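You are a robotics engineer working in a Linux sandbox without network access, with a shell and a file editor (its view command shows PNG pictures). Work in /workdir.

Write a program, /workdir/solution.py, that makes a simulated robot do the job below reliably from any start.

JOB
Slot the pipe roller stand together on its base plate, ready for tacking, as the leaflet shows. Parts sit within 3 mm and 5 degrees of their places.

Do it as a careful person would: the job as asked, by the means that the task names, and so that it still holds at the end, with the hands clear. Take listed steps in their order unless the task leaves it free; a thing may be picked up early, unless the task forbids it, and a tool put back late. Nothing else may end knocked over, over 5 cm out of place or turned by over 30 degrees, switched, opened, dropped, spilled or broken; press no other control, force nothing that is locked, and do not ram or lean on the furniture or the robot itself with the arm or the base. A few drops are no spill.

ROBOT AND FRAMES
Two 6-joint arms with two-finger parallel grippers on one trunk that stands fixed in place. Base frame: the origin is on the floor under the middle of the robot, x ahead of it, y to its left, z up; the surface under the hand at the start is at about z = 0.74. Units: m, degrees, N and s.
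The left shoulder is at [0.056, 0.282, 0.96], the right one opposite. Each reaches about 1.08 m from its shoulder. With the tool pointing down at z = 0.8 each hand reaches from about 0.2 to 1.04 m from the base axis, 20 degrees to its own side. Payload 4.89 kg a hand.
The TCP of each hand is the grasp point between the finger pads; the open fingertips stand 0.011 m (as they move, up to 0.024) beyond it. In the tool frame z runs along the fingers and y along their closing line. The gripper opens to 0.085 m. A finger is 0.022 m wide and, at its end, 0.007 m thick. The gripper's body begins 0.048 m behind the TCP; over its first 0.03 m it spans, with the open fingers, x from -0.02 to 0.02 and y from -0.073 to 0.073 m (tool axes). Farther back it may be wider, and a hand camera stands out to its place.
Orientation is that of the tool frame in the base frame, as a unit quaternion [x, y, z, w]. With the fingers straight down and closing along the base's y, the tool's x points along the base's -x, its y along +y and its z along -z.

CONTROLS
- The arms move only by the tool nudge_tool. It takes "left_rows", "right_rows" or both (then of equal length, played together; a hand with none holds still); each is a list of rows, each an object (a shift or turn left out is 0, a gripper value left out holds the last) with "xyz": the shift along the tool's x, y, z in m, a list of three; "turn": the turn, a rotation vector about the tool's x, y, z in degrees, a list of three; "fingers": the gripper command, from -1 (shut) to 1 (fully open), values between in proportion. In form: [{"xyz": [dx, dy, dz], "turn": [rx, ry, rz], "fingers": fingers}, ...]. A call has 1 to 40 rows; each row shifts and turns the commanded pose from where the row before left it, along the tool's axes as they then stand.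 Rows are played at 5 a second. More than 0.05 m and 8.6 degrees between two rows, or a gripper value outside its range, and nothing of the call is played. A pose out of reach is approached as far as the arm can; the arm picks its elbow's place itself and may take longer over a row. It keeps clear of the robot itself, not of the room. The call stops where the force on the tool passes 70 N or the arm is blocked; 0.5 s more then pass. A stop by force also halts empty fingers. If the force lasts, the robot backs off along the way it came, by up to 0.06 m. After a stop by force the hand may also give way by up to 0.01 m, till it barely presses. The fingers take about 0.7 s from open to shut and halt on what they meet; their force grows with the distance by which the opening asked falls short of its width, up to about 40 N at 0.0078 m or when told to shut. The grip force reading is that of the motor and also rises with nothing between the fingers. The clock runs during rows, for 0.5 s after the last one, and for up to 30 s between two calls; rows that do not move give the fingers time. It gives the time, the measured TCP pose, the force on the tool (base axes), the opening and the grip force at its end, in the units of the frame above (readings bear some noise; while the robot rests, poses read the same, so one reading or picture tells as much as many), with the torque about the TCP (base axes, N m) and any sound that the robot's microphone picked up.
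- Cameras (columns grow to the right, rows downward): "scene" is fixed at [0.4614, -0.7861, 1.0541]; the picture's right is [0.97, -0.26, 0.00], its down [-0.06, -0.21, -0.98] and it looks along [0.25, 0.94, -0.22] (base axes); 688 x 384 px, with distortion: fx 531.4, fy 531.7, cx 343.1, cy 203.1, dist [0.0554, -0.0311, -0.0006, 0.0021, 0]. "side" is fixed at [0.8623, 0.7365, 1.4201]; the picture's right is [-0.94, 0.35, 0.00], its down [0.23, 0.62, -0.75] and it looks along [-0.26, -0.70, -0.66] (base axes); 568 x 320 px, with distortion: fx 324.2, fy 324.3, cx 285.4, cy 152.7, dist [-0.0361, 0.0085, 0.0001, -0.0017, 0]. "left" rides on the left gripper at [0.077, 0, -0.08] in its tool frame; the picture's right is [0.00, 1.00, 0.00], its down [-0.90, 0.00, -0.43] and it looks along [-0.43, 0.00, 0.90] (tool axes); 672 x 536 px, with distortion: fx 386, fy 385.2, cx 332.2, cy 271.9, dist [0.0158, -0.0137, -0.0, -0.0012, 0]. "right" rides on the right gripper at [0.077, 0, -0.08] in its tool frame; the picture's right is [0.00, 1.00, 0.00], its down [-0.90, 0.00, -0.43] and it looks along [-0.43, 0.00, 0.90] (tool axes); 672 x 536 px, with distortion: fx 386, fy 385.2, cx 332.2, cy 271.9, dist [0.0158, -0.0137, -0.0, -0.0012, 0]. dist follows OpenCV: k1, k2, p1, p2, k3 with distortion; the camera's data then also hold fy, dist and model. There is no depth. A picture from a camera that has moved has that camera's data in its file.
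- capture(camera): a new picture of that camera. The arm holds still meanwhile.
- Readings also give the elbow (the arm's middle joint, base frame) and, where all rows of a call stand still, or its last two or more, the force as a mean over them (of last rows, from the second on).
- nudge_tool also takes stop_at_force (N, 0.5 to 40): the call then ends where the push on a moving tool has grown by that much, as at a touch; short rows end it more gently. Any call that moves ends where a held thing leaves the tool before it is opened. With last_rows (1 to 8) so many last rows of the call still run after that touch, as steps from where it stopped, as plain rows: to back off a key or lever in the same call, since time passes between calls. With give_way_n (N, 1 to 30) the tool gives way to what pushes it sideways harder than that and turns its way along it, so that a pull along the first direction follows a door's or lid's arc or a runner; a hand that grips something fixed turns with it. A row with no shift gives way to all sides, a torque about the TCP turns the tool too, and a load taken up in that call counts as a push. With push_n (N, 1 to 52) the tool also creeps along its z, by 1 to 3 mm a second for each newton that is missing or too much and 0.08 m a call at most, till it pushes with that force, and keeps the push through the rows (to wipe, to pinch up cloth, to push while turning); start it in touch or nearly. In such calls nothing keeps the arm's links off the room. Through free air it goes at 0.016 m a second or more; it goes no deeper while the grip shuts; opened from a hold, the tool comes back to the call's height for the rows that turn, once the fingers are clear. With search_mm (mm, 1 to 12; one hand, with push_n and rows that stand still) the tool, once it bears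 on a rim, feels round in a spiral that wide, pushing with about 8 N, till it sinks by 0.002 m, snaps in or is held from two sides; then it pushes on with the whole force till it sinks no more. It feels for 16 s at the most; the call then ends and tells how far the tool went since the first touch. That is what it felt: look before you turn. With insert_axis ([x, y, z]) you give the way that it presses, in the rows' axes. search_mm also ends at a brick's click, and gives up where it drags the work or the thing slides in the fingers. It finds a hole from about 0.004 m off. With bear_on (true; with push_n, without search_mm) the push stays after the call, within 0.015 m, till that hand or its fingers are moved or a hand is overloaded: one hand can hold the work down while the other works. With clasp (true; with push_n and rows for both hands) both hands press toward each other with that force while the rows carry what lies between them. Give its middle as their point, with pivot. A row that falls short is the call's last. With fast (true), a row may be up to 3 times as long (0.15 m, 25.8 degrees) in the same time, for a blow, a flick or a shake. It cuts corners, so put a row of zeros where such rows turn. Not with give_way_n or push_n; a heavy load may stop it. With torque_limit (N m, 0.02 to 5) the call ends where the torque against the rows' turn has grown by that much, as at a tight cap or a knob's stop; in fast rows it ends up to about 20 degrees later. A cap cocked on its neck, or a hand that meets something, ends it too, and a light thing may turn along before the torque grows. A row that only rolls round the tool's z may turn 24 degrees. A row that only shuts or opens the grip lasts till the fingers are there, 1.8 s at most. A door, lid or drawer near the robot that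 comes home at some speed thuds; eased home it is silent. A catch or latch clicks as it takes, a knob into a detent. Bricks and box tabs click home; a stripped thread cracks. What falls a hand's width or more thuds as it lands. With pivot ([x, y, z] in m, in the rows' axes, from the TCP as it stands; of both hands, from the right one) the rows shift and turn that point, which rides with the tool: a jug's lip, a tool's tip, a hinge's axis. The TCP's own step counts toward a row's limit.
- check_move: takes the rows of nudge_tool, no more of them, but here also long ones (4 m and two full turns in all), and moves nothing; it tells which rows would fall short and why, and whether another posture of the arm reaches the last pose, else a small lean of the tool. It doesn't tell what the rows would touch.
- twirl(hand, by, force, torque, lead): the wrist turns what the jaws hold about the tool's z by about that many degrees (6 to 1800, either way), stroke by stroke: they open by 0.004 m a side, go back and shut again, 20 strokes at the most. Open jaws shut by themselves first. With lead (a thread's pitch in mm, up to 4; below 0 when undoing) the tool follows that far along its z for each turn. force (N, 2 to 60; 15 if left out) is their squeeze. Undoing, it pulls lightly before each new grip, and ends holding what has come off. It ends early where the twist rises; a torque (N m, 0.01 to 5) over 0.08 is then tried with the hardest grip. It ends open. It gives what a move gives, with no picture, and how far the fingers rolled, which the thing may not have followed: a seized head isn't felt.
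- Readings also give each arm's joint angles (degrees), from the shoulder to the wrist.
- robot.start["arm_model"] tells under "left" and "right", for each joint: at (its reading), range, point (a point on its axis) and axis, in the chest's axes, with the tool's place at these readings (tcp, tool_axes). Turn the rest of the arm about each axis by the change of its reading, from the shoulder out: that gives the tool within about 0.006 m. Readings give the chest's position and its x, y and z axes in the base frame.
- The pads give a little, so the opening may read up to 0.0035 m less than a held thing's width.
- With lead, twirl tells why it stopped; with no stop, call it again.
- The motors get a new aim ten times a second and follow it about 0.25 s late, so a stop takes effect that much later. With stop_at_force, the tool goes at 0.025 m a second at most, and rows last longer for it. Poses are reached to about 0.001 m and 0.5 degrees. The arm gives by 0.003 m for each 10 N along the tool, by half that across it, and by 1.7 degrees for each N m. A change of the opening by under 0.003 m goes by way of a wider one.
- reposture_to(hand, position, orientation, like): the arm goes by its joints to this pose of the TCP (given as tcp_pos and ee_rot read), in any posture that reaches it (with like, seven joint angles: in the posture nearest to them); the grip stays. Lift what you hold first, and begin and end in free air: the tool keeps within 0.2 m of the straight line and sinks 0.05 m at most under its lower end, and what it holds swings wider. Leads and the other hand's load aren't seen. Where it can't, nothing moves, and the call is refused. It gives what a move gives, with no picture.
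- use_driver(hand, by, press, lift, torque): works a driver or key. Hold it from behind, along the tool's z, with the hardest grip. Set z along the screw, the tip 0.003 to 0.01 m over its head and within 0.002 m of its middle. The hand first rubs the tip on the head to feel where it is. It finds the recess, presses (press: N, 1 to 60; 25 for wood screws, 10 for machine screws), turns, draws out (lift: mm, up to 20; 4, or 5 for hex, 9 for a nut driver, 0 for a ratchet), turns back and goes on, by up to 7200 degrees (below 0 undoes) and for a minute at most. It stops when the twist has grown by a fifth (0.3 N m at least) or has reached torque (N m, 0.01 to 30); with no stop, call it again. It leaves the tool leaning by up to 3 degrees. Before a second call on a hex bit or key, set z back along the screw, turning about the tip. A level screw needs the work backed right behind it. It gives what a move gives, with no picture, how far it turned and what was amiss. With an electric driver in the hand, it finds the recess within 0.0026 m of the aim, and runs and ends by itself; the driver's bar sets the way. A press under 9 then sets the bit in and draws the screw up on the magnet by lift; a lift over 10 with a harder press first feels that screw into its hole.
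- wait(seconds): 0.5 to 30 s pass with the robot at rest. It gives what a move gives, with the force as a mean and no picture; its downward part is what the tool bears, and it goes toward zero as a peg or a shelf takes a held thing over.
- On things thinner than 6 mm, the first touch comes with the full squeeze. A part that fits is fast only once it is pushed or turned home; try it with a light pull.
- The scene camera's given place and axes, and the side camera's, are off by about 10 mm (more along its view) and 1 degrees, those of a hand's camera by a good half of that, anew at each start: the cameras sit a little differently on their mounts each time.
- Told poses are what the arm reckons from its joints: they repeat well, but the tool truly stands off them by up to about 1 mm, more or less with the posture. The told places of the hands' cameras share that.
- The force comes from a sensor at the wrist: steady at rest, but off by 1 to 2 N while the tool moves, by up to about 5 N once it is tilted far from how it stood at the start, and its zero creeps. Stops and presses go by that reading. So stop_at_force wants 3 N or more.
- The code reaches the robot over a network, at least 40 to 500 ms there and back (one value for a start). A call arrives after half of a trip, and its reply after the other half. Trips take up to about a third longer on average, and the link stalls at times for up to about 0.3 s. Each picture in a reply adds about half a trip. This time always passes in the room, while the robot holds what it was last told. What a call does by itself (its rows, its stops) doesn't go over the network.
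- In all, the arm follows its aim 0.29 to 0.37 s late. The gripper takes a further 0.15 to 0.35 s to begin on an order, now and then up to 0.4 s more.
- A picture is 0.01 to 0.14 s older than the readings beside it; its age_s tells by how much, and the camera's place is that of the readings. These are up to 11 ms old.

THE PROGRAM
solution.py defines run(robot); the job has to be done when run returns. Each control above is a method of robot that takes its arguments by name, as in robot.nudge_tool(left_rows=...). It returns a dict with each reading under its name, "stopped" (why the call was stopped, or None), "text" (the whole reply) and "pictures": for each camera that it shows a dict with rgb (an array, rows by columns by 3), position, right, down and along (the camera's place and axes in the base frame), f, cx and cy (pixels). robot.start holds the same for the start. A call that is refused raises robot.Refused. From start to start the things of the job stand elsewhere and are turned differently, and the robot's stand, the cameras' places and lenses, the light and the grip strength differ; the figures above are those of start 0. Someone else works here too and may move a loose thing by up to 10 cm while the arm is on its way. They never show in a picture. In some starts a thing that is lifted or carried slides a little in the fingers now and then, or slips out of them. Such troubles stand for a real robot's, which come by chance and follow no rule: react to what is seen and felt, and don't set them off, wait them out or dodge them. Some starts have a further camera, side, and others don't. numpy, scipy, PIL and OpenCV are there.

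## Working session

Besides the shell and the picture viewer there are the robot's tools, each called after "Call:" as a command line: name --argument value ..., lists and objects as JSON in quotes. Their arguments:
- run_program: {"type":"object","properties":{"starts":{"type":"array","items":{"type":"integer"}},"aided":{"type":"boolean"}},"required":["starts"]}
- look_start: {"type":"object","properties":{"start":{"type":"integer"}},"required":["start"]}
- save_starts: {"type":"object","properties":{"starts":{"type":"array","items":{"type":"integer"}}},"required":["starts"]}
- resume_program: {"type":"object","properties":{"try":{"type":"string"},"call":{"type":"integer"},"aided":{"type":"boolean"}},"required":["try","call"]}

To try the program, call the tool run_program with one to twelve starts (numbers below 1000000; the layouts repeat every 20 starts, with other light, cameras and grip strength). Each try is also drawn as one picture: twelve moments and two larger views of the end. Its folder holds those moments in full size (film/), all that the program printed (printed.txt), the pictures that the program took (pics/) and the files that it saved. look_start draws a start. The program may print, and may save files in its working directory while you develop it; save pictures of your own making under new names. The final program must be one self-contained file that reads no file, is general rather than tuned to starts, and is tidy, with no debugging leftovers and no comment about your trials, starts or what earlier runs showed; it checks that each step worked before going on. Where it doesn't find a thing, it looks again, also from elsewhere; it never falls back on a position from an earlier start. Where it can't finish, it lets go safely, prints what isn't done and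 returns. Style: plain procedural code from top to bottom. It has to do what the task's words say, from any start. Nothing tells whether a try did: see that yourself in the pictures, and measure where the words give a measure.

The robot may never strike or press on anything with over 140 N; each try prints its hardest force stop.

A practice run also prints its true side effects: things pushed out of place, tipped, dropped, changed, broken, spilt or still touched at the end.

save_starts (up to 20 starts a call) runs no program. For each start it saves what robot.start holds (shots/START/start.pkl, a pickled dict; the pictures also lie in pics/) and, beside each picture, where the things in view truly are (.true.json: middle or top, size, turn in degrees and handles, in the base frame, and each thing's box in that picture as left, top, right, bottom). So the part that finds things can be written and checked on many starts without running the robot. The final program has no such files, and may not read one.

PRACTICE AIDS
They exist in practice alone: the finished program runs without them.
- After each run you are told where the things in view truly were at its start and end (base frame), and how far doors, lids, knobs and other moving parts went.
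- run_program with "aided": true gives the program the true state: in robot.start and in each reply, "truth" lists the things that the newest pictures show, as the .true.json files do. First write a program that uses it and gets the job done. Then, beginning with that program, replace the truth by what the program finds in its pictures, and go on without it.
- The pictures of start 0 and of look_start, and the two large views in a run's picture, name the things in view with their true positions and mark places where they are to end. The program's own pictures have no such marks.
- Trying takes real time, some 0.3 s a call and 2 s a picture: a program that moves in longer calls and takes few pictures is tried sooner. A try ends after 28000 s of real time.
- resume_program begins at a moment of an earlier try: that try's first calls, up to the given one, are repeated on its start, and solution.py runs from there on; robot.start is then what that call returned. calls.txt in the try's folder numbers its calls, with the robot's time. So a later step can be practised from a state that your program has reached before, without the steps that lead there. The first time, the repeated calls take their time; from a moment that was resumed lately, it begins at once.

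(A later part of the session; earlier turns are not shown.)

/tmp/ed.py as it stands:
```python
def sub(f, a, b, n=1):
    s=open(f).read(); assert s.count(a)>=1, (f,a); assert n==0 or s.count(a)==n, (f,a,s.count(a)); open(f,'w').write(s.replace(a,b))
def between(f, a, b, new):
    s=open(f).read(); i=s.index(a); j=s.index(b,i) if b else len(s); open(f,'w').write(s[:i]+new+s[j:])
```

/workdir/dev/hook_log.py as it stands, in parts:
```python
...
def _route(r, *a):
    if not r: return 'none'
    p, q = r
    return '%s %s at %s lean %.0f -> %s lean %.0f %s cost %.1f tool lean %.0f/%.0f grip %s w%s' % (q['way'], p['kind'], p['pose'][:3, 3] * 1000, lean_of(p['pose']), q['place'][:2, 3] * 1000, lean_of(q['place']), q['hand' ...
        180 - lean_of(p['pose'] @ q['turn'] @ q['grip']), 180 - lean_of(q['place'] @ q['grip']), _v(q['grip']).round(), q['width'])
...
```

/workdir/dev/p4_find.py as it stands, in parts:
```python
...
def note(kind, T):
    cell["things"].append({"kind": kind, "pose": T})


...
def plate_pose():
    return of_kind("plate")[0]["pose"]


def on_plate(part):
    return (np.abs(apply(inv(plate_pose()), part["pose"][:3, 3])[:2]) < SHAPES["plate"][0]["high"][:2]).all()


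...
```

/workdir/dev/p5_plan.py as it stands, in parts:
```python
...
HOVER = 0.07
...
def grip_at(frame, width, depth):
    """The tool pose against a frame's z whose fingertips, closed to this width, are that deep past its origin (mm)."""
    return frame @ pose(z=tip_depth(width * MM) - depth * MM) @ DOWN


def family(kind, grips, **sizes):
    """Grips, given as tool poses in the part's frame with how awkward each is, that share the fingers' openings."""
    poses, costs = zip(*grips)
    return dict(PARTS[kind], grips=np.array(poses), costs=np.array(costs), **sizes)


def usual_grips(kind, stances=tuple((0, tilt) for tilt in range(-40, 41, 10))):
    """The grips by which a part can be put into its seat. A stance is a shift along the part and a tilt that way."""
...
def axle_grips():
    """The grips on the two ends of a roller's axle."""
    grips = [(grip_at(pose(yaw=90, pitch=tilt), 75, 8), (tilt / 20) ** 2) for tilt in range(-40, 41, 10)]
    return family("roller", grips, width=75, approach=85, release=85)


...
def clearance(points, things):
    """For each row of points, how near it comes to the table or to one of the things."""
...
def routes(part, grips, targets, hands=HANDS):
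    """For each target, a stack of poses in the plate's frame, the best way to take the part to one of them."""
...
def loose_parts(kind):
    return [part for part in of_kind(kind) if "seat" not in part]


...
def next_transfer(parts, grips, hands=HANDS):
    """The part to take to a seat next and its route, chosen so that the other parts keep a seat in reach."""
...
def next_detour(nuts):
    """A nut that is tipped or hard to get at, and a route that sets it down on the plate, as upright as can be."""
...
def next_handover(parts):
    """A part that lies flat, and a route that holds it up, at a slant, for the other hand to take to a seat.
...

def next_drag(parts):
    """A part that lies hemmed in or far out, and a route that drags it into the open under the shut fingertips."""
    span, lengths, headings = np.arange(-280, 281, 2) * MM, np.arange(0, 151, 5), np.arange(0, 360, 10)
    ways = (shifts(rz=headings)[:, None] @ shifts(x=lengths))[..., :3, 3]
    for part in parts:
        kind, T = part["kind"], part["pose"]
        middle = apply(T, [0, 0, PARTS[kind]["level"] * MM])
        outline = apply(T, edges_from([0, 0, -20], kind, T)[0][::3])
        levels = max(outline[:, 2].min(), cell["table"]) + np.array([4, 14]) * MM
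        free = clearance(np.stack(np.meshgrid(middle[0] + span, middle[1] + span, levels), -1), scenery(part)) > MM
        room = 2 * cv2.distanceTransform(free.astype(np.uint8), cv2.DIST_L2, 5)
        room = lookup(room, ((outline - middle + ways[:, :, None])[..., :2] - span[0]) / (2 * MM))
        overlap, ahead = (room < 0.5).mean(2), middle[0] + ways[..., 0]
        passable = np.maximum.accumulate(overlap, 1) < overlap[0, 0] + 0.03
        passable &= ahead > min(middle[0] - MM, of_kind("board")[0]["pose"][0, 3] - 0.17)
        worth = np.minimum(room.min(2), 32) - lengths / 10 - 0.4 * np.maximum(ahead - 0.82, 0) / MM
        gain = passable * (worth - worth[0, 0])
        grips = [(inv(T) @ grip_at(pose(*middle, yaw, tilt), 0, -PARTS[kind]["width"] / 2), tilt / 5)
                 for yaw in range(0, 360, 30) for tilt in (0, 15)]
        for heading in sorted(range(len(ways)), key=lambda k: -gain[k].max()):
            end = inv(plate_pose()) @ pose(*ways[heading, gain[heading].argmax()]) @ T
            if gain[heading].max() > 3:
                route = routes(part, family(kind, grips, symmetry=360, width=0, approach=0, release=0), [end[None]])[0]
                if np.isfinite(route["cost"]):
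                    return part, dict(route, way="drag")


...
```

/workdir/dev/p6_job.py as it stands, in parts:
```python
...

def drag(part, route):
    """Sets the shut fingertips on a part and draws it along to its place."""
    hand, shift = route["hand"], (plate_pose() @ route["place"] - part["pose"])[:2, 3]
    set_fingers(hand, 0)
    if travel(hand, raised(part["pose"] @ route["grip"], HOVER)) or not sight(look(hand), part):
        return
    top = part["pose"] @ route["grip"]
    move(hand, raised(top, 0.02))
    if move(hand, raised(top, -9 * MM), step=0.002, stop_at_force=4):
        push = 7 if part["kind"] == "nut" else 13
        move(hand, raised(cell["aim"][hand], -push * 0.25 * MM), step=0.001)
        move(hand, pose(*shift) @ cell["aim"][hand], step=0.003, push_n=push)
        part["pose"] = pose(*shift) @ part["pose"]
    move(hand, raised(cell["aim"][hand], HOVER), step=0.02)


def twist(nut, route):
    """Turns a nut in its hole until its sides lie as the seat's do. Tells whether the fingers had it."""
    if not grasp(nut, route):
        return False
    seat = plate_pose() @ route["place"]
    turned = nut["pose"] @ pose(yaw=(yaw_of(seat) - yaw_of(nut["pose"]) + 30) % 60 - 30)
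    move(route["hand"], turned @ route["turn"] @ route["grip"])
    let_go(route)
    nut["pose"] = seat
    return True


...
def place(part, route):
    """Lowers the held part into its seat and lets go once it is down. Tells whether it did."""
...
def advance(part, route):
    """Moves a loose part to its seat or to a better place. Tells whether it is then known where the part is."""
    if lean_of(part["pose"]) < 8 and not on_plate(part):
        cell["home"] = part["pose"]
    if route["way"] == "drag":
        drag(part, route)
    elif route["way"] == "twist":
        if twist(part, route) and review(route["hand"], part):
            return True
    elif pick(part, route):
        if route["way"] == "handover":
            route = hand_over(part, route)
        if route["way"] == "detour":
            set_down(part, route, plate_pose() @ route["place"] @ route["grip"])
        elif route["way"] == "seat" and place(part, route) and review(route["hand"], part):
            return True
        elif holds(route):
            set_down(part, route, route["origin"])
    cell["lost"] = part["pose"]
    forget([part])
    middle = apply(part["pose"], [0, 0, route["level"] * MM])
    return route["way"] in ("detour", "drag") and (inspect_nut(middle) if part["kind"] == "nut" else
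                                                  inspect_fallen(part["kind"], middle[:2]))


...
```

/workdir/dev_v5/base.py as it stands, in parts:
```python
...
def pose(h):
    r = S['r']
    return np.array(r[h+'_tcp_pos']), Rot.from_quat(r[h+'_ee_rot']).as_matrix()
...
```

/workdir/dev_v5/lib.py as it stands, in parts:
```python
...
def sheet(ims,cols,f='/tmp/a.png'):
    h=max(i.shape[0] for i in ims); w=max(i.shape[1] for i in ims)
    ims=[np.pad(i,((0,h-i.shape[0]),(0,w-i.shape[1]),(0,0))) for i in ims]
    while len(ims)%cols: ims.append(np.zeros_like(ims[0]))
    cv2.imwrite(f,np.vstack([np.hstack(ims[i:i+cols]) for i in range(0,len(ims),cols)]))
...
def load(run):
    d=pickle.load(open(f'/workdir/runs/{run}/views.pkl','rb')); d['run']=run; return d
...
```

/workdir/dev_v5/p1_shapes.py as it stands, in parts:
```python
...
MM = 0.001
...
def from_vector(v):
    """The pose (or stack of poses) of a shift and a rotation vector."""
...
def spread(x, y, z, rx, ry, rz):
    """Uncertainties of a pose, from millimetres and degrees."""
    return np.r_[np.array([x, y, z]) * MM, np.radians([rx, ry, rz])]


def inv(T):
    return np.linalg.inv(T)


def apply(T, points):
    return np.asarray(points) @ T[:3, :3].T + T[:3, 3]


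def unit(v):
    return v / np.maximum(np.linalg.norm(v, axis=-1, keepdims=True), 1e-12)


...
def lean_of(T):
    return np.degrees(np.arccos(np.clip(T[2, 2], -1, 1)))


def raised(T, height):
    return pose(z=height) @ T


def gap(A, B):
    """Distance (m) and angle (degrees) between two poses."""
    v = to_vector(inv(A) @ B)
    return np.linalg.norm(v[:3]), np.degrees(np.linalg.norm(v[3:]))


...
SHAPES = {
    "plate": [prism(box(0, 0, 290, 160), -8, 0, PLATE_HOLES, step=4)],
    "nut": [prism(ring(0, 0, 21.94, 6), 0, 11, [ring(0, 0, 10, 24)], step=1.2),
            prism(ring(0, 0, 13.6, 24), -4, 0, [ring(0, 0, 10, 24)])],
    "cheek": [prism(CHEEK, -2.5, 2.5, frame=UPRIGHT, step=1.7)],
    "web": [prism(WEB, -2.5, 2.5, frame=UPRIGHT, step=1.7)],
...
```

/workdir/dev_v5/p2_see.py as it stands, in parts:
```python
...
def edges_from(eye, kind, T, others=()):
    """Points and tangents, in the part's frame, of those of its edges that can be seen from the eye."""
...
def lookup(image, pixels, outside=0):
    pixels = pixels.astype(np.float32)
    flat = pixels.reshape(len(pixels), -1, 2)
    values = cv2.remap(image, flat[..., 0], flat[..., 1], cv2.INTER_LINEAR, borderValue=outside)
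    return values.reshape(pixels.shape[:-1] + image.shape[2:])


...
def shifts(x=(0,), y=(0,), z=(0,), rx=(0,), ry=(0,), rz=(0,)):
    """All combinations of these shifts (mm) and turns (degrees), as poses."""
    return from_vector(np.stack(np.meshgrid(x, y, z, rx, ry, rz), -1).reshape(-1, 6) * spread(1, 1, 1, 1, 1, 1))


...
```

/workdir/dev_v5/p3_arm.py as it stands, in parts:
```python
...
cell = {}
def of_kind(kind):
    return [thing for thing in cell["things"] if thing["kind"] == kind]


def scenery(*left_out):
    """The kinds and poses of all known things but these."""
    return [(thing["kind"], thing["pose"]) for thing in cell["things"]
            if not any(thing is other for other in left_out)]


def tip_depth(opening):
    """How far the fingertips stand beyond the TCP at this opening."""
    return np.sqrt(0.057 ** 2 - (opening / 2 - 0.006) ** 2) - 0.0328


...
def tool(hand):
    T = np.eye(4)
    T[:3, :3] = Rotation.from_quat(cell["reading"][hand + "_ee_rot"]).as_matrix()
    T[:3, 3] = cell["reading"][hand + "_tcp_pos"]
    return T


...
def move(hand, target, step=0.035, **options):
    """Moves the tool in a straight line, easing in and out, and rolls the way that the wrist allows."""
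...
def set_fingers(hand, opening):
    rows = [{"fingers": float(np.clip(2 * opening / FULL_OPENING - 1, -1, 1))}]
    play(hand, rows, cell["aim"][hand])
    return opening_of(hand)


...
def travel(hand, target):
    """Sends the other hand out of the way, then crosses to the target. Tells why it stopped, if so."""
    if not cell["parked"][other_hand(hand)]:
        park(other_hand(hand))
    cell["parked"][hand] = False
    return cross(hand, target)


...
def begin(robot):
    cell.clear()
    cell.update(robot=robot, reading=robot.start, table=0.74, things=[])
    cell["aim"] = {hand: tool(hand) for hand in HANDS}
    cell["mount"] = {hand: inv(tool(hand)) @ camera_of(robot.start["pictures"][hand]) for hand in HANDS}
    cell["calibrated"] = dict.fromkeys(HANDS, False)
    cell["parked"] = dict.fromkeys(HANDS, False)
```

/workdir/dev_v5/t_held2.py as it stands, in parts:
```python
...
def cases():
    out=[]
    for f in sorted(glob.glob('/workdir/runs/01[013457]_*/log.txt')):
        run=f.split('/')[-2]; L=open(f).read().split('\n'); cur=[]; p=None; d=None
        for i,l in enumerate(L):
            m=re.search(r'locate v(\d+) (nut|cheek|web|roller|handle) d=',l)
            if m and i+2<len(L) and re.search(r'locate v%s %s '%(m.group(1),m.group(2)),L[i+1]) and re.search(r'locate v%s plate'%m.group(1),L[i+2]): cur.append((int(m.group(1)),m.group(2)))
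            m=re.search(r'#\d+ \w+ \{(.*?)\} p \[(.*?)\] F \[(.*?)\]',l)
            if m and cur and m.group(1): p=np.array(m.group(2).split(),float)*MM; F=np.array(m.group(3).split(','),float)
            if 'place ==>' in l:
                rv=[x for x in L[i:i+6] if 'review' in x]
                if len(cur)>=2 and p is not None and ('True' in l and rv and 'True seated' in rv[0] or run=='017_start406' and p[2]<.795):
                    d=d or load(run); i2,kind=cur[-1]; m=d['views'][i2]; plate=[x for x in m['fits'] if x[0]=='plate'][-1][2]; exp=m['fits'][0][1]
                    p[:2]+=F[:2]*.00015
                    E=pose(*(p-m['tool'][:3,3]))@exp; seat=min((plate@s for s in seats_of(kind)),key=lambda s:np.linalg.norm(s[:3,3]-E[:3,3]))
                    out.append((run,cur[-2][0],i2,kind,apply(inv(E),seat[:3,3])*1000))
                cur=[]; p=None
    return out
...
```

```bash
cd /workdir/runs; grep -h -E "next_step drag|'push_n': (7|8|10|12|13|18)\}|inspect_fallen|fit_nut" 0*/log.txt | grep -A2 "next_step drag" | grep -v "^--" | sed -E 's/ +/ /g; s/np.float64//g; s/array//g; s/truth.*//; s/ \[[0-9.]+s\]//; s/ grip \[.*//' | cut -c1-150 | head -70; grep -n "'push_n': 13" -A2 020_start461/log.txt | cut -c1-200
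```

```text
1063.1 next_step drag cheek at [921.38 -37.83 741.67] lean 90 -> [ 217.88 -196.64] lean 90 right cost 25.7 tool lean 15/15
1082.6 #444 right {'push_n': 7} p [952.6 -28.5 769.9] F [-2.3, -0.2, 3.1] w 0.0 
1163.0 inspect_fallen cheek v134 spot [965. -26.44] ==> True (([974.7 , -26.12, 741.69, 70.43, -67.47, -67.51]), (89.99436820967684)) best 0.68 
1163.0 next_step drag cheek at [974.7 -26.12 741.69] lean 90 -> [ 212.61 -196.98] lean 90 right cost 26.5 tool lean 15/15
1183.3 #478 right {'push_n': 7} p [945.9 -30.6 769.9] F [-3.6, 0.2, 6.1] w 0.0 
1261.5 inspect_fallen cheek v146 spot [956.41 -28.11] ==> True (([976.66, -26.2 , 741.87, 70.23, -66.99, -67.56]), (89.57174912496501)) best 0.68 
1747.0 next_step drag web at [578.4 299.69 751.38] lean 32 -> [-133.99 -169.85] lean 32 right cost 5.7 tool lean 0/0
1796.9 #640 right {'push_n': 7} p [468.7 287.3 764.1] F [1.4, -1.1, 3.8] w 0.0 
1805.9 #641 right {'push_n': 7} p [443.7 288. 764.2] F [3.6, -1.1, 7.2] w 0.0 
2385.5 next_step drag nut at [536.77 342.64 750.26] lean 180 -> [-153.64 -121.61] lean 180 left cost 30.5 tool lean 0/0
2429.3 #856 left {'push_n': 7} p [480.8 323.3 778.3] F [1.8, 0.7, 5.0] w 0.0 
2486.7 fit_nut v238 [481.1 322.83 745.5 ] yaw -16 lean 0 share 0.77 
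 872.4 next_step drag web at [817.53 314.48 767.02] lean 90 -> [ 76.91 249.38] lean 90 left cost 14.7 tool lean 0/0
 887.3 #367 left {'push_n': 7} p [821.9 312.7 794.6] F [4.7, -1.6, 7.3] w 0.0 
1011.1 inspect_fallen web v111 spot [725.74 350.48] ==> True (([815.75, 314.83, 767.4 , 78.37, 52.8 , 53.21]), (89.97155333246262)) best 0.59 
1011.1 next_step drag web at [815.75 314.83 767.4 ] lean 90 -> [ 76.3 250.56] lean 90 left cost 14.6 tool lean 0/0
1027.5 #424 left {'push_n': 7} p [820.1 313.4 794.6] F [4.8, -2.3, 7.6] w 0.0 
1189.0 inspect_fallen web v137 spot [719.82 337.64] ==> True (([815.17, 315.05, 768.09, 78.49, 53.22, 53.35]), (90.25963136641963)) best 0.56 
1189.0 next_step drag web at [815.17 315.05 768.09] lean 90 -> [ 76.5 241.71] lean 90 left cost 14.6 tool lean 0/0
1205.5 #497 left {'push_n': 7} p [823.3 305.9 794.5] F [5.5, 0.5, 7.1] w 0.0 
1385.8 inspect_fallen web v164 spot [725.8 346.75] ==> True (([815.55, 315.12, 767.69, 78.59, 53.2 , 53.57]), (90.28265750931538)) best 0.57 
1385.8 next_step drag web at [815.55 315.12 767.69] lean 90 -> [ 79.3 253.92] lean 90 left cost 14.6 tool lean 0/0
1402.1 #580 left {'push_n': 7} p [822.3 316.7 794.7] F [4.8, -3.7, 8.5] w 0.0 
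1585.0 inspect_fallen web v191 spot [725.9 356.54] ==> True (([815.57, 315.22, 767.18, 78.45, 53.78, 53.93]), (90.41444735628565)) best 0.59 
1585.0 next_step drag web at [815.57 315.22 767.18] lean 90 -> [ 76.5 250.89] lean 90 left cost 14.7 tool lean 0/0
1601.5 #663 left {'push_n': 7} p [820.1 314.4 794.6] F [4.5, -2.9, 7.4] w 0.0 
 165.2 fit_nut v24 [ 548.37 -358.52 749.5 ] yaw 12 lean 0 share 0.75 
1233.1 next_step drag handle at [658.91 64.61 755.33] lean 96 -> [143.66 86.54] lean 96 left cost 15.5 tool lean 0/0
1252.4 #483 left {'push_n': 18} p [703.5 27.5 773.6] F [-0.4, -0.1, 1.0] w 0.0 stopped in row 4 (left hand): the force on the tool passed its limit at
1272.6 inspect_fallen handle v131 spot [748.41 2.25] ==> True (([666.18, 65.24, 756.93, 97.16, 41.55, 32.04]), (103.60873876567221)) best 0.57 
1272.6 next_step drag handle at [666.18 65.24 756.93] lean 104 -> [154.43 91.51] lean 104 left cost 18.3 tool lean 0/0
1294.7 #498 left {'push_n': 18} p [751.4 -9.8 763.7] F [-5.9, 4.4, 13.2] w 0.0 
1325.1 inspect_fallen handle v135 spot [751.52 -9.98] ==> True (([694.27, 45.49, 748.54, 85.56, 38.07, 38.13]), (91.3266307334605)) best 0.55 
1008.1 next_step drag web at [699.48 110.18 750.68] lean 97 -> [-70.18 154.48] lean 97 left cost 15.8 tool lean 0/0
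1026.8 #393 left {'push_n': 13} p [696.5 207. 768.8] F [0.6, -5.2, 15.4] w 0.0 
1052.2 inspect_fallen web v108 spot [694.82 210.9 ] ==> True (([688.85, 180.81, 742.39, 16.99, 119.89, 117.96]), (90.96278104086517)) best 0.78 
1098.3 next_step drag cheek at [811.32 218.99 749.96] lean 90 -> [-67.26 64.83] lean 90 left cost 15.2 tool lean 0/0
1145.6 #405 left {'push_n': 13} p [815.2 165.8 776.2] F [-2.5, 6.9, 11.5] w 0.0 
1167.4 inspect_fallen cheek v116 spot [814.65 162.74] ==> True (([810.65, 219.41, 750.5 , 90.65, -0.61, -0.27]), (90.65287873762334)) best 0.69 
1167.4 next_step drag cheek at [810.65 219.41 750.5 ] lean 91 -> [-67.54 69.55] lean 91 left cost 15.1 tool lean 0/0
1188.3 #421 left {'push_n': 13} p [819.4 165.9 776.3] F [-4.9, 7.3, 14.0] w 0.0 
1210.1 inspect_fallen cheek v120 spot [820.1 163.26] ==> True (([810.98, 219.55, 750.22, 90.51, -0.54, -0.37]), (90.50962367332588)) best 0.70 
1210.1 next_step drag cheek at [810.98 219.55 750.22] lean 91 -> [-67.56 69.9 ] lean 91 left cost 15.2 tool lean 0/0
1231.7 #437 left {'push_n': 13} p [819.6 165.4 776.4] F [-4.3, 6.1, 11.6] w 0.0 
1253.5 inspect_fallen cheek v124 spot [820.4 163.36] ==> True (([811.31, 219.45, 750.69, 90.9 , -0.52, -0.34]), (90.89957920418053)) best 0.69 
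1253.5 next_step drag cheek at [811.31 219.45 750.69] lean 91 -> [-62.75 64.22] lean 91 left cost 15.1 tool lean 0/0
1275.9 #453 left {'push_n': 13} p [815.7 157.4 773.1] F [-0.7, -1.4, 0.3] w 0.0 
1298.2 inspect_fallen cheek v128 spot [816.32 156.89] ==> True (([811.2 , 219.27, 750.29, 90.61, -0.44, -0.34]), (90.6076475889238)) best 0.69 
1298.2 next_step drag cheek at [811.2 219.27 750.29] lean 91 -> [-67.23 70.02] lean 91 left cost 15.2 tool lean 0/0
1320.2 #469 left {'push_n': 13} p [819.9 165.4 776.5] F [-3.1, 7.1, 11.9] w 0.0 
1341.8 inspect_fallen cheek v132 spot [820.66 163.02] ==> True (([811.28, 219.32, 750.71, 90.9 , -0.5 , -0.29]), (90.90250913991271)) best 0.68 
1341.8 next_step drag cheek at [811.28 219.32 750.71] lean 91 -> [-62.64 64.14] lean 91 left cost 15.1 tool lean 0/0
1363.8 #485 left {'push_n': 13} p [815.7 156.7 771.6] F [-2.0, 1.6, 3.9] w 0.0 
1386.0 inspect_fallen cheek v136 spot [816.48 156.7 ] ==> True (([811.26, 219.23, 750.4 , 90.71, -0.42, -0.34]), (90.70711429431114)) best 0.69 
1386.0 next_step drag cheek at [811.26 219.23 750.4 ] lean 91 -> [-62.56 64.09] lean 91 left cost 15.1 tool lean 0/0
1408.2 #501 left {'push_n': 13} p [815.9 156.5 771.6] F [-2.2, 1.5, 5.6] w 0.0 
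1430.5 inspect_fallen cheek v140 spot [816.59 157.14] ==> True (([811.49, 219.1 , 750.51, 90.75, -0.49, -0.3 ]), (90.74668299927862)) best 0.69 
1430.5 next_step drag cheek at [811.49 219.1 750.51] lean 91 -> [-67.3 65.02] lean 91 left cost 15.1 tool lean 0/0
1452.5 #517 left {'push_n': 13} p [816. 164. 776.2] F [-3.8, 7.2, 13.5] w 0.0 
1474.2 inspect_fallen cheek v144 spot [815.79 161.8 ] ==> True (([811.3 , 219.4 , 750.46, 90.62, -0.54, -0.2 ]), (90.62000852811744)) best 0.68 
1474.2 next_step drag cheek at [811.3 219.4 750.46] lean 91 -> [-62.71 64.19] lean 91 left cost 15.1 tool lean 0/0
1496.1 #533 left {'push_n': 13} p [816.3 156.7 771.6] F [-0.6, 0.8, 3.3] w 0.0 
1518.3 inspect_fallen cheek v148 spot [816.77 157.04] ==> True (([811.47, 219.39, 750.23, 90.62, -0.39, -0.39]), (90.61678182936653)) best 0.69 
1518.3 next_step drag cheek at [811.47 219.39 750.23] lean 91 -> [-67.59 65.1 ] lean 91 left cost 15.2 tool lean 0/0
1540.1 #549 left {'push_n': 13} p [816.5 163.8 776.2] F [-3.2, 7.0, 12.5] w 0.0 
1562.0 inspect_fallen cheek v152 spot [815.97 161.64] ==> True (([811.45, 219.33, 750.65, 90.95, -0.37, -0.42]), (90.95119708425214)) best 0.68 
356:1026.8   #393 left {'push_n': 13} p [696.5 207.  768.8] F [0.6, -5.2, 15.4] w 0.0 
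357-1026.8       []
358-1052.2 inspect_fallen web v108 spot [694.82 210.9 ] ==> True (array([688.85, 180.81, 742.39,  16.99, 119.89, 117.96]), np.float64(90.96278104086517)) best 0.78 truth [([0.729, 0.035, 0.766], -70.0
```

```bash
cd /workdir/dev; cat lib.py | head -60; cat t_plan.py | head -50
```

```text
import glob,pickle,json,time,types,os
for _f in sorted(glob.glob(os.path.dirname(os.path.abspath(__file__))+'/p[0-9]_*.py')): exec(compile(open(_f).read(),_f,'exec'))
np.set_printoptions(precision=2, suppress=True, linewidth=200)
def start(s):
    r=types.SimpleNamespace(start=pickle.load(open(f'/workdir/shots/{s}/start.pkl','rb'))); begin(r); return r
def truth(s):
    seen={}
    for f in glob.glob(f'/workdir/shots/{s}/pics/*.true.json'):
        for t in json.load(open(f))['things']: seen[(t['name'],tuple(t['centre']))]=t
    return [seen[k] for k in sorted(seen)]
def draw(v,things,others=(),sc=1,im=None,gain=1):
    if im is None: im=cv2.resize(np.clip(v['image'][...,::-1]*gain,0,255).astype(np.uint8),None,fx=sc,fy=sc,interpolation=cv2.INTER_CUBIC)
    for i,(kind,T) in enumerate(things):
        P,_=visible_edges(v,kind,T,list(others)+things[:i]+things[i+1:])
        for u in (project(v,apply(T,P))+.5)*sc-.5: cv2.circle(im,tuple(np.round(u*16).astype(int)),6,(0,255,0),-1,cv2.LINE_AA,4)
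    for c in cv2.findContours(cv2.resize(v['free'],None,fx=sc,fy=sc).round().astype(np.uint8),cv2.RETR_LIST,1)[0]: cv2.polylines(im,[c],True,(255,0,255),1)
    return im
def sheet(ims,cols,f='/tmp/a.png'):
    h=max(i.shape[0] for i in ims); w=max(i.shape[1] for i in ims)
    ims=[np.pad(i,((0,h-i.shape[0]),(0,w-i.shape[1]),(0,0))) for i in ims]
    while len(ims)%cols: ims.append(np.zeros_like(ims[0]))
    cv2.imwrite(f,np.vstack([np.hstack(ims[i:i+cols]) for i in range(0,len(ims),cols)]))
CAL0={'left':[3.85,1.82,-3.54,0.15,-0.5,-0.54],'right':[0.69,2.31,5.27,0.79,-0.22,-0.03]}
def old(f,h):
    a=np.radians(25.5); M=np.eye(4); M[:3,:3]=np.array([[0,1,0],[-np.cos(a),0,-np.sin(a)],[-np.sin(a),0,np.cos(a)]]).T; M[:3,3]=0.077,0,-0.08
    d=pickle.load(open('/workdir/runs/'+f+'.pkl','rb')); cell['reading']=d['r']
    cell['mount'][h]=M@from_vector(np.array(CAL0[h])*spread(1,1,1,1,1,1)); cell['calibrated'][h]=True
    return make_view(h,d['pic'],tool(h),opening_of(h))
KIND={'coppered weld nut':'nut','cross web':'web','loop handle':'handle','notched side cheek':'cheek','orange roller':'roller','slotted base plate':'plate'}
def from_truth(ts):
    out=[]
    for t in ts:
        x,y,z=t['centre']; k=KIND.get(t['name'])
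        if k=='plate': T=pose(x,y,z+.004,t['yaw'])
        elif k=='nut': T=pose(x,y,z-.0035,t['yaw']+90)
        elif k=='web': T=pose(x,y,z-.0185,t['yaw'])
        elif k=='cheek': T=pose(x,y,z-.0305,t['yaw'])
        elif k=='handle': T=pose(x,y,z-.0265,t['yaw']+90)
        elif k=='roller': T=pose(x,y,z,t['yaw']+90)
        elif 'leaflet' in t['name']: k='leaflet'; T=pose(x,y,.74,t['yaw'])@pose(y=-.0965)
        else: continue
        out.append({'kind':k,'pose':T})
    w=[t['pose'][:3,3] for t in out if t['kind'] in('web','cheek')]
    if len(w)==5: out.append({'kind':'rack','pose':pose(*np.mean(w,0)[:2],.75,90)})
    w=[t['pose'][:3,3] for t in out if t['kind']=='roller']
    if len(w)==2: out.append({'kind':'board','pose':pose(*(np.mean(w,0)[:2]-[.06,0]),.752)})
    return out
def load(run):
    d=pickle.load(open(f'/workdir/runs/{run}/views.pkl','rb')); d['run']=run; return d
def view_of(d,i,final=False):
    m=d['views'][i]; h=m['hand']; l=m['lens']
    cell.setdefault('mount',{}); cell.setdefault('calibrated',{})
    cell['mount'][h]=d['mount'][h] if final else m['mount']; cell['calibrated'][h]=final or m['calibrated']; cell['things']=[dict(t) for t in m['things']]
    rgb=cv2.imread(f"/workdir/runs/{d['run']}/v{i:03d}.png")[...,::-1]
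    return make_view(h,{'rgb':rgb,'f':l[0],'fy':l[1],'cx':l[2],'cy':l[3],'dist':l[4:]},m['tool'],m['opening'])
V=lambda T:to_vector(T)/spread(1,1,1,1,1,1)
from lib import *
import sys
for s in map(int,sys.argv[1:]):
    start(s); cell['things']=from_truth(truth(s)); line=f'{s}:'; t0=time.time()
    for kind in PARTS:
        for _ in range(len(of_kind(kind))+2):
            if not loose_parts(kind): break
            step=next_step(kind)
            if not step: line+=' NONE'; break
            part,r=step
            T=part['pose']@r['turn']@r['grip']; U=plate_pose()@r['place']@r['grip']
            if r['way']=='detour':
                line+=f" D[{r['cost']:.1f}{r['hand'][0]} {180-lean_of(T):.0f}->{180-lean_of(U):.0f} nut{lean_of(r['place']):.0f}]"; part['pose']=plate_pose()@pose(z=.004); continue
            line+=f" {kind[0]}{r['cost']:.1f}{r['hand'][0]}"+(f"(z{r['grip'][2,3]*1000:.0f})" if kind!='nut' else '')
            part['seat']=r['place']; part['pose']=plate_pose()@r['place']
    print(line,'%.0fs'%(time.time()-t0),flush=True)
```

```bash
cd /workdir/dev; cp -r /workdir/dev /workdir/dev_v6; cat > /tmp/e2.py <<'EOF'
exec(open('/tmp/ed.py').read())
f='p5_plan.py'
between(f,'def next_drag(parts):',None,'''def push_grips(part, outline, heading, on_top):
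    """The poses of the shut fingertips, behind a part or on top of it, for pushing it that way through its middle."""
    frame, grips = pose(*outline.mean(0)[:2], 0, heading), []
    x, y, z = apply(inv(frame), outline).T
    front = 11 * MM if on_top else np.min(x[np.abs(y) < 8 * MM], initial=0) - 3 * MM
    top = np.max(z[np.hypot(x - front, y) < (0.04 if on_top else 0.012)], initial=z.min())
    for depth, tilt, flip in product((0,) if on_top else (5.5, 3.5), (0, 15, 30), (0, 180)):
        tips = frame @ pose(front, 0, top - depth * MM, pitch=tilt) @ pose(x=-11 * MM, yaw=flip)
        grips.append((inv(part["pose"]) @ grip_at(tips, 0, 0), tilt / 5 - depth))
    return family(part["kind"], grips, symmetry=360, width=0, approach=0, release=0, sink=0.025 * on_top)


def next_push(parts):
    """A part that lies hemmed in or far out, and a route, not tried yet, that pushes it into the open."""
    span, lengths, headings = np.arange(-280, 281, 2) * MM, np.arange(0, 151, 5), np.arange(0, 360, 10)
    ways = (shifts(rz=headings)[:, None] @ shifts(x=lengths))[..., :3, 3]
    for on_top, part in product((False, True), parts):
        kind, T = part["kind"], part["pose"]
        outline = apply(T, np.vstack([edges_from([0, 0, z], kind, T)[0] for z in (-20, 20)]))
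        middle, bottom = outline.mean(0), max(outline[:, 2].min(), outline[:, 2].max() - 0.025, cell["table"])
        grid = np.stack(np.meshgrid(middle[0] + span, middle[1] + span, bottom + np.array([4, 14]) * MM), -1)
        room = 2 * cv2.distanceTransform((clearance(grid, scenery(part)) > MM).astype(np.uint8), cv2.DIST_L2, 5)
        swept = outline[outline[:, 2] >= bottom][::5] - middle + ways[:, :, None]
        room = lookup(room, (swept[..., :2] - span[0]) / (2 * MM))
        overlap, ahead = (room < 0.5).mean(2), middle[0] + ways[..., 0]
        passable = np.maximum.accumulate(overlap, 1) < overlap[0, 0] + 0.03
        passable &= ahead > min(middle[0] - MM, of_kind("board")[0]["pose"][0, 3] - 0.17)
        worth = np.minimum(room.min(2), 32) - lengths / 10 - 0.4 * np.maximum(ahead - 0.82, 0) / MM
        gain = passable * (worth - worth[0, 0])
        for k in sorted(np.flatnonzero(gain.max(1) > 3), key=lambda k: -gain[k].max()):
            way = ways[k, gain[k].argmax()] + 3 * ways[k, 1] / 5
            if all(gap(T, U)[0] > 0.008 or unit(way) @ tried < 0.85 or how != on_top for U, tried, how in cell["pushes"]):
                end = inv(plate_pose()) @ pose(*way) @ T
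                route = routes(part, push_grips(part, outline, headings[k], on_top), [end[None]])[0]
                if np.isfinite(route["cost"]):
                    cell["pushes"].append((T, unit(way), on_top))
                    return part, dict(route, way="push")


def next_step(kind):
    """The part of a kind to move next, those lying on the plate first, and its route. None if none can be got at."""
    for parts in ([part for part in loose_parts(kind) if on_plate(part)], loose_parts(kind)):
        handy = [part for part in parts if kind != "nut" or lean_of(part["pose"]) < 8]
        step = handy and next_transfer(handy, usual_grips(kind))
        if parts and not step:
            step = (next_detour(parts) if kind == "nut" else
                    next_transfer(parts, axle_grips()) if kind == "roller" else next_handover(parts))
        step = step or next_push(parts)
        if step:
            return step
''')
f='p6_job.py'
between(f,'def drag(part, route):','def twist(','''def push(part, route):
    """Brings the shut fingertips down behind a part, or on top of it, and moves it along toward its place."""
    hand, start = route["hand"], part["pose"] @ route["grip"]
    shift = pose(*(plate_pose() @ route["place"] - part["pose"])[:2, 3])
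    set_fingers(hand, 0)
    if travel(hand, raised(start, 0.02)):
        return
    if move(hand, raised(start, -route["sink"]), step=0.002, stop_at_force=4):
        force = 7 if part["kind"] == "nut" else 13
        move(hand, raised(cell["aim"][hand], -force * 0.25 * MM), step=0.001)
        move(hand, shift @ cell["aim"][hand], step=0.003, push_n=force)
    else:
        move(hand, shift @ start, step=0.005, stop_at_force=14)
    part["pose"] = pose(*(tool(hand) - start)[:2, 3]) @ part["pose"]
    move(hand, cell["aim"][hand] @ pose(z=-HOVER), step=0.02)


''')
sub(f,'''== "drag":
        drag(part, route)''','''== "push":
        push(part, route)''')
sub(f,'("detour", "drag")','("detour", "push")')
f='p4_find.py'
sub(f,'''    return (np.abs(apply(inv(plate_pose()), part["pose"][:3, 3])[:2]) < SHAPES["plate"][0]["high"][:2]).all()
''','''    """Whether some of a part lies over the plate."""
    outline = apply(inv(plate_pose()) @ part["pose"], edges_from([0, -20, 0], part["kind"], np.eye(4))[0])
    return (np.abs(outline[:, :2]) < SHAPES["plate"][0]["high"][:2]).all(1).any()
''')
sub('p3_arm.py','table=0.74, things=[])','table=0.74, things=[], pushes=[])')
EOF
python /tmp/e2.py; awk 'length>120' p*.py
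cat > t_push.py <<'EOF'
from lib import *
import sys,re
# run, view index before which things are taken, kind, pose vector
CASES=[('020_start462',64,'cheek',[811.3,219,749.96,90.3,-.5,-.3]),
('020_start479',136,'web',[790,324,757,0,1,88]),
('020_start461',94,'web',[699,110,750.7,13,124,108]),
('018_start441',111,'web',[815.75,314.83,767.4,78.37,52.8,53.21]),
('019_start426',122,'handle',[658.9,64.6,755.3,88,41,38]),
('017_start406',170,'web',[578.4,299.7,751.4,29,12,30]),
]
for r in glob.glob('/workdir/runs/0*/log.txt'):
    if '974.7 , -26.12' in open(r).read(): CASES.append((r.split('/')[-2],134,'cheek',[974.7,-26.12,741.69,70.43,-67.47,-67.51]))
ims=[]
for run,i,kind,v in CASES:
    start(0); d=load(run); cell['things']=[dict(t) for t in d['views'][i]['things']]
    note(kind,from_vector(np.array(v)*spread(1,1,1,1,1,1))); part=cell['things'][-1]
    im=np.full((500,500,3),255,np.uint8); c=part['pose'][:3,3]
    px=lambda P:np.round(np.c_[250-(P[:,1]-c[1])*1200,250-(P[:,0]-c[0])*1200]).astype(int)
    def dr(k,T,col):
        for u in px(apply(T,edges_from([0,0,20],k,T)[0])): cv2.circle(im,tuple(map(int,u)),1,col,-1)
    for k,T in scenery(part): dr(k,T,(120,120,120))
    dr(kind,part['pose'],(0,0,255))
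    print(run,kind,'on plate',on_plate(part))
    for n in range(4):
        t0=time.time(); s=next_push([part])
        if not s: print('   none %.1fs'%(time.time()-t0)); break
        q=s[1]; A=part['pose']@q['grip']; sh=(plate_pose()@q['place']-part['pose'])[:3,3]
        print('  ',q['hand'],'sink',q['sink'],'cost %.1f'%q['cost'],'tips',apply(A,[0,0,tip_depth(0)])*1000,'shift',sh*1000,'lean %.0f'%(180-lean_of(A)),'%.1fs'%(time.time()-t0))
        P=apply(A,[[-.011,-.007,.024],[.011,-.007,.024],[.011,.007,.024],[-.011,.007,.024]]); col=[(255,0,0),(0,160,0),(0,160,200),(200,0,200)][n]
        cv2.polylines(im,[px(P).astype(np.int32)],True,col,1); a,b=px(np.array([P.mean(0),P.mean(0)+sh])); cv2.arrowedLine(im,tuple(map(int,a)),tuple(map(int,b)),col,1)
    cv2.putText(im,run,(5,15),0,.5,(0,0,0)); ims.append(im)
sheet(ims,4)
EOF
python t_push.py
```

```text
            if all(gap(T, U)[0] > 0.008 or unit(way) @ tried < 0.85 or how != on_top for U, tried, how in cell["pushes"]):
020_start462 cheek on plate True
   left sink 0.0 cost 16.4 tips [827.09 234.56 749.01] shift [-23.26 -63.9    0.  ] lean 0 1.1s
   left sink 0.0 cost 16.5 tips [766.15 241.8  748.91] shift [ 27.64 -32.94   0.  ] lean 0 0.8s
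   left sink 0.0 cost 13.6 tips [885.36 232.18 749.12] shift [-115.18  -66.5     0.  ] lean 0 0.7s
   left sink 0.025 cost 15.5 tips [810.49 188.95 752.35] shift [  7.47 -42.35   0.  ] lean 0 1.3s
020_start479 web on plate True
   none 1.1s
020_start461 web on plate True
   left sink 0.0 cost 15.8 tips [708.15  91.16 752.28] shift [-13.54  76.82   0.  ] lean 15 0.7s
   left sink 0.0 cost 14.9 tips [687.49  97.03 750.15] shift [49.   84.87  0.  ] lean 0 0.8s
   left sink 0.025 cost 16.1 tips [702.53 123.08 755.3 ] shift [-13.54  76.82   0.  ] lean 0 1.5s
   left sink 0.025 cost 15.9 tips [702.53 123.08 755.3 ] shift [-63.58  53.35   0.  ] lean 0 1.5s
018_start441 web on plate False
   none 1.2s
019_start426 handle on plate True
   right sink 0.0 cost 19.0 tips [632.35  64.67 756.23] shift [ 59.2  -21.55   0.  ] lean 30 1.0s
   left sink 0.025 cost 16.4 tips [679.21  47.62 762.03] shift [ 54.56 -31.5    0.  ] lean 0 1.3s
   none 1.1s
017_start406 web on plate True
   left sink 0.0 cost 8.8 tips [588.52 260.24 791.53] shift [-6.6  37.42  0.  ] lean 30 0.7s
   left sink 0.0 cost 3.7 tips [608.9  271.82 787.79] shift [-29.11  24.43   0.  ] lean 15 0.7s
   left sink 0.0 cost 3.9 tips [554.21 244.76 789.12] shift [26.5 45.9  0. ] lean 0 0.7s
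   left sink 0.0 cost -0.7 tips [639.44 293.9  782.76] shift [-68.  -0.   0.] lean 0 0.7s
015_start319 cheek on plate False
   right sink 0.025 cost 20.1 tips [940.76 -27.55 747.06] shift [-123.    0.    0.] lean 15 1.4s
   none 1.3s
```

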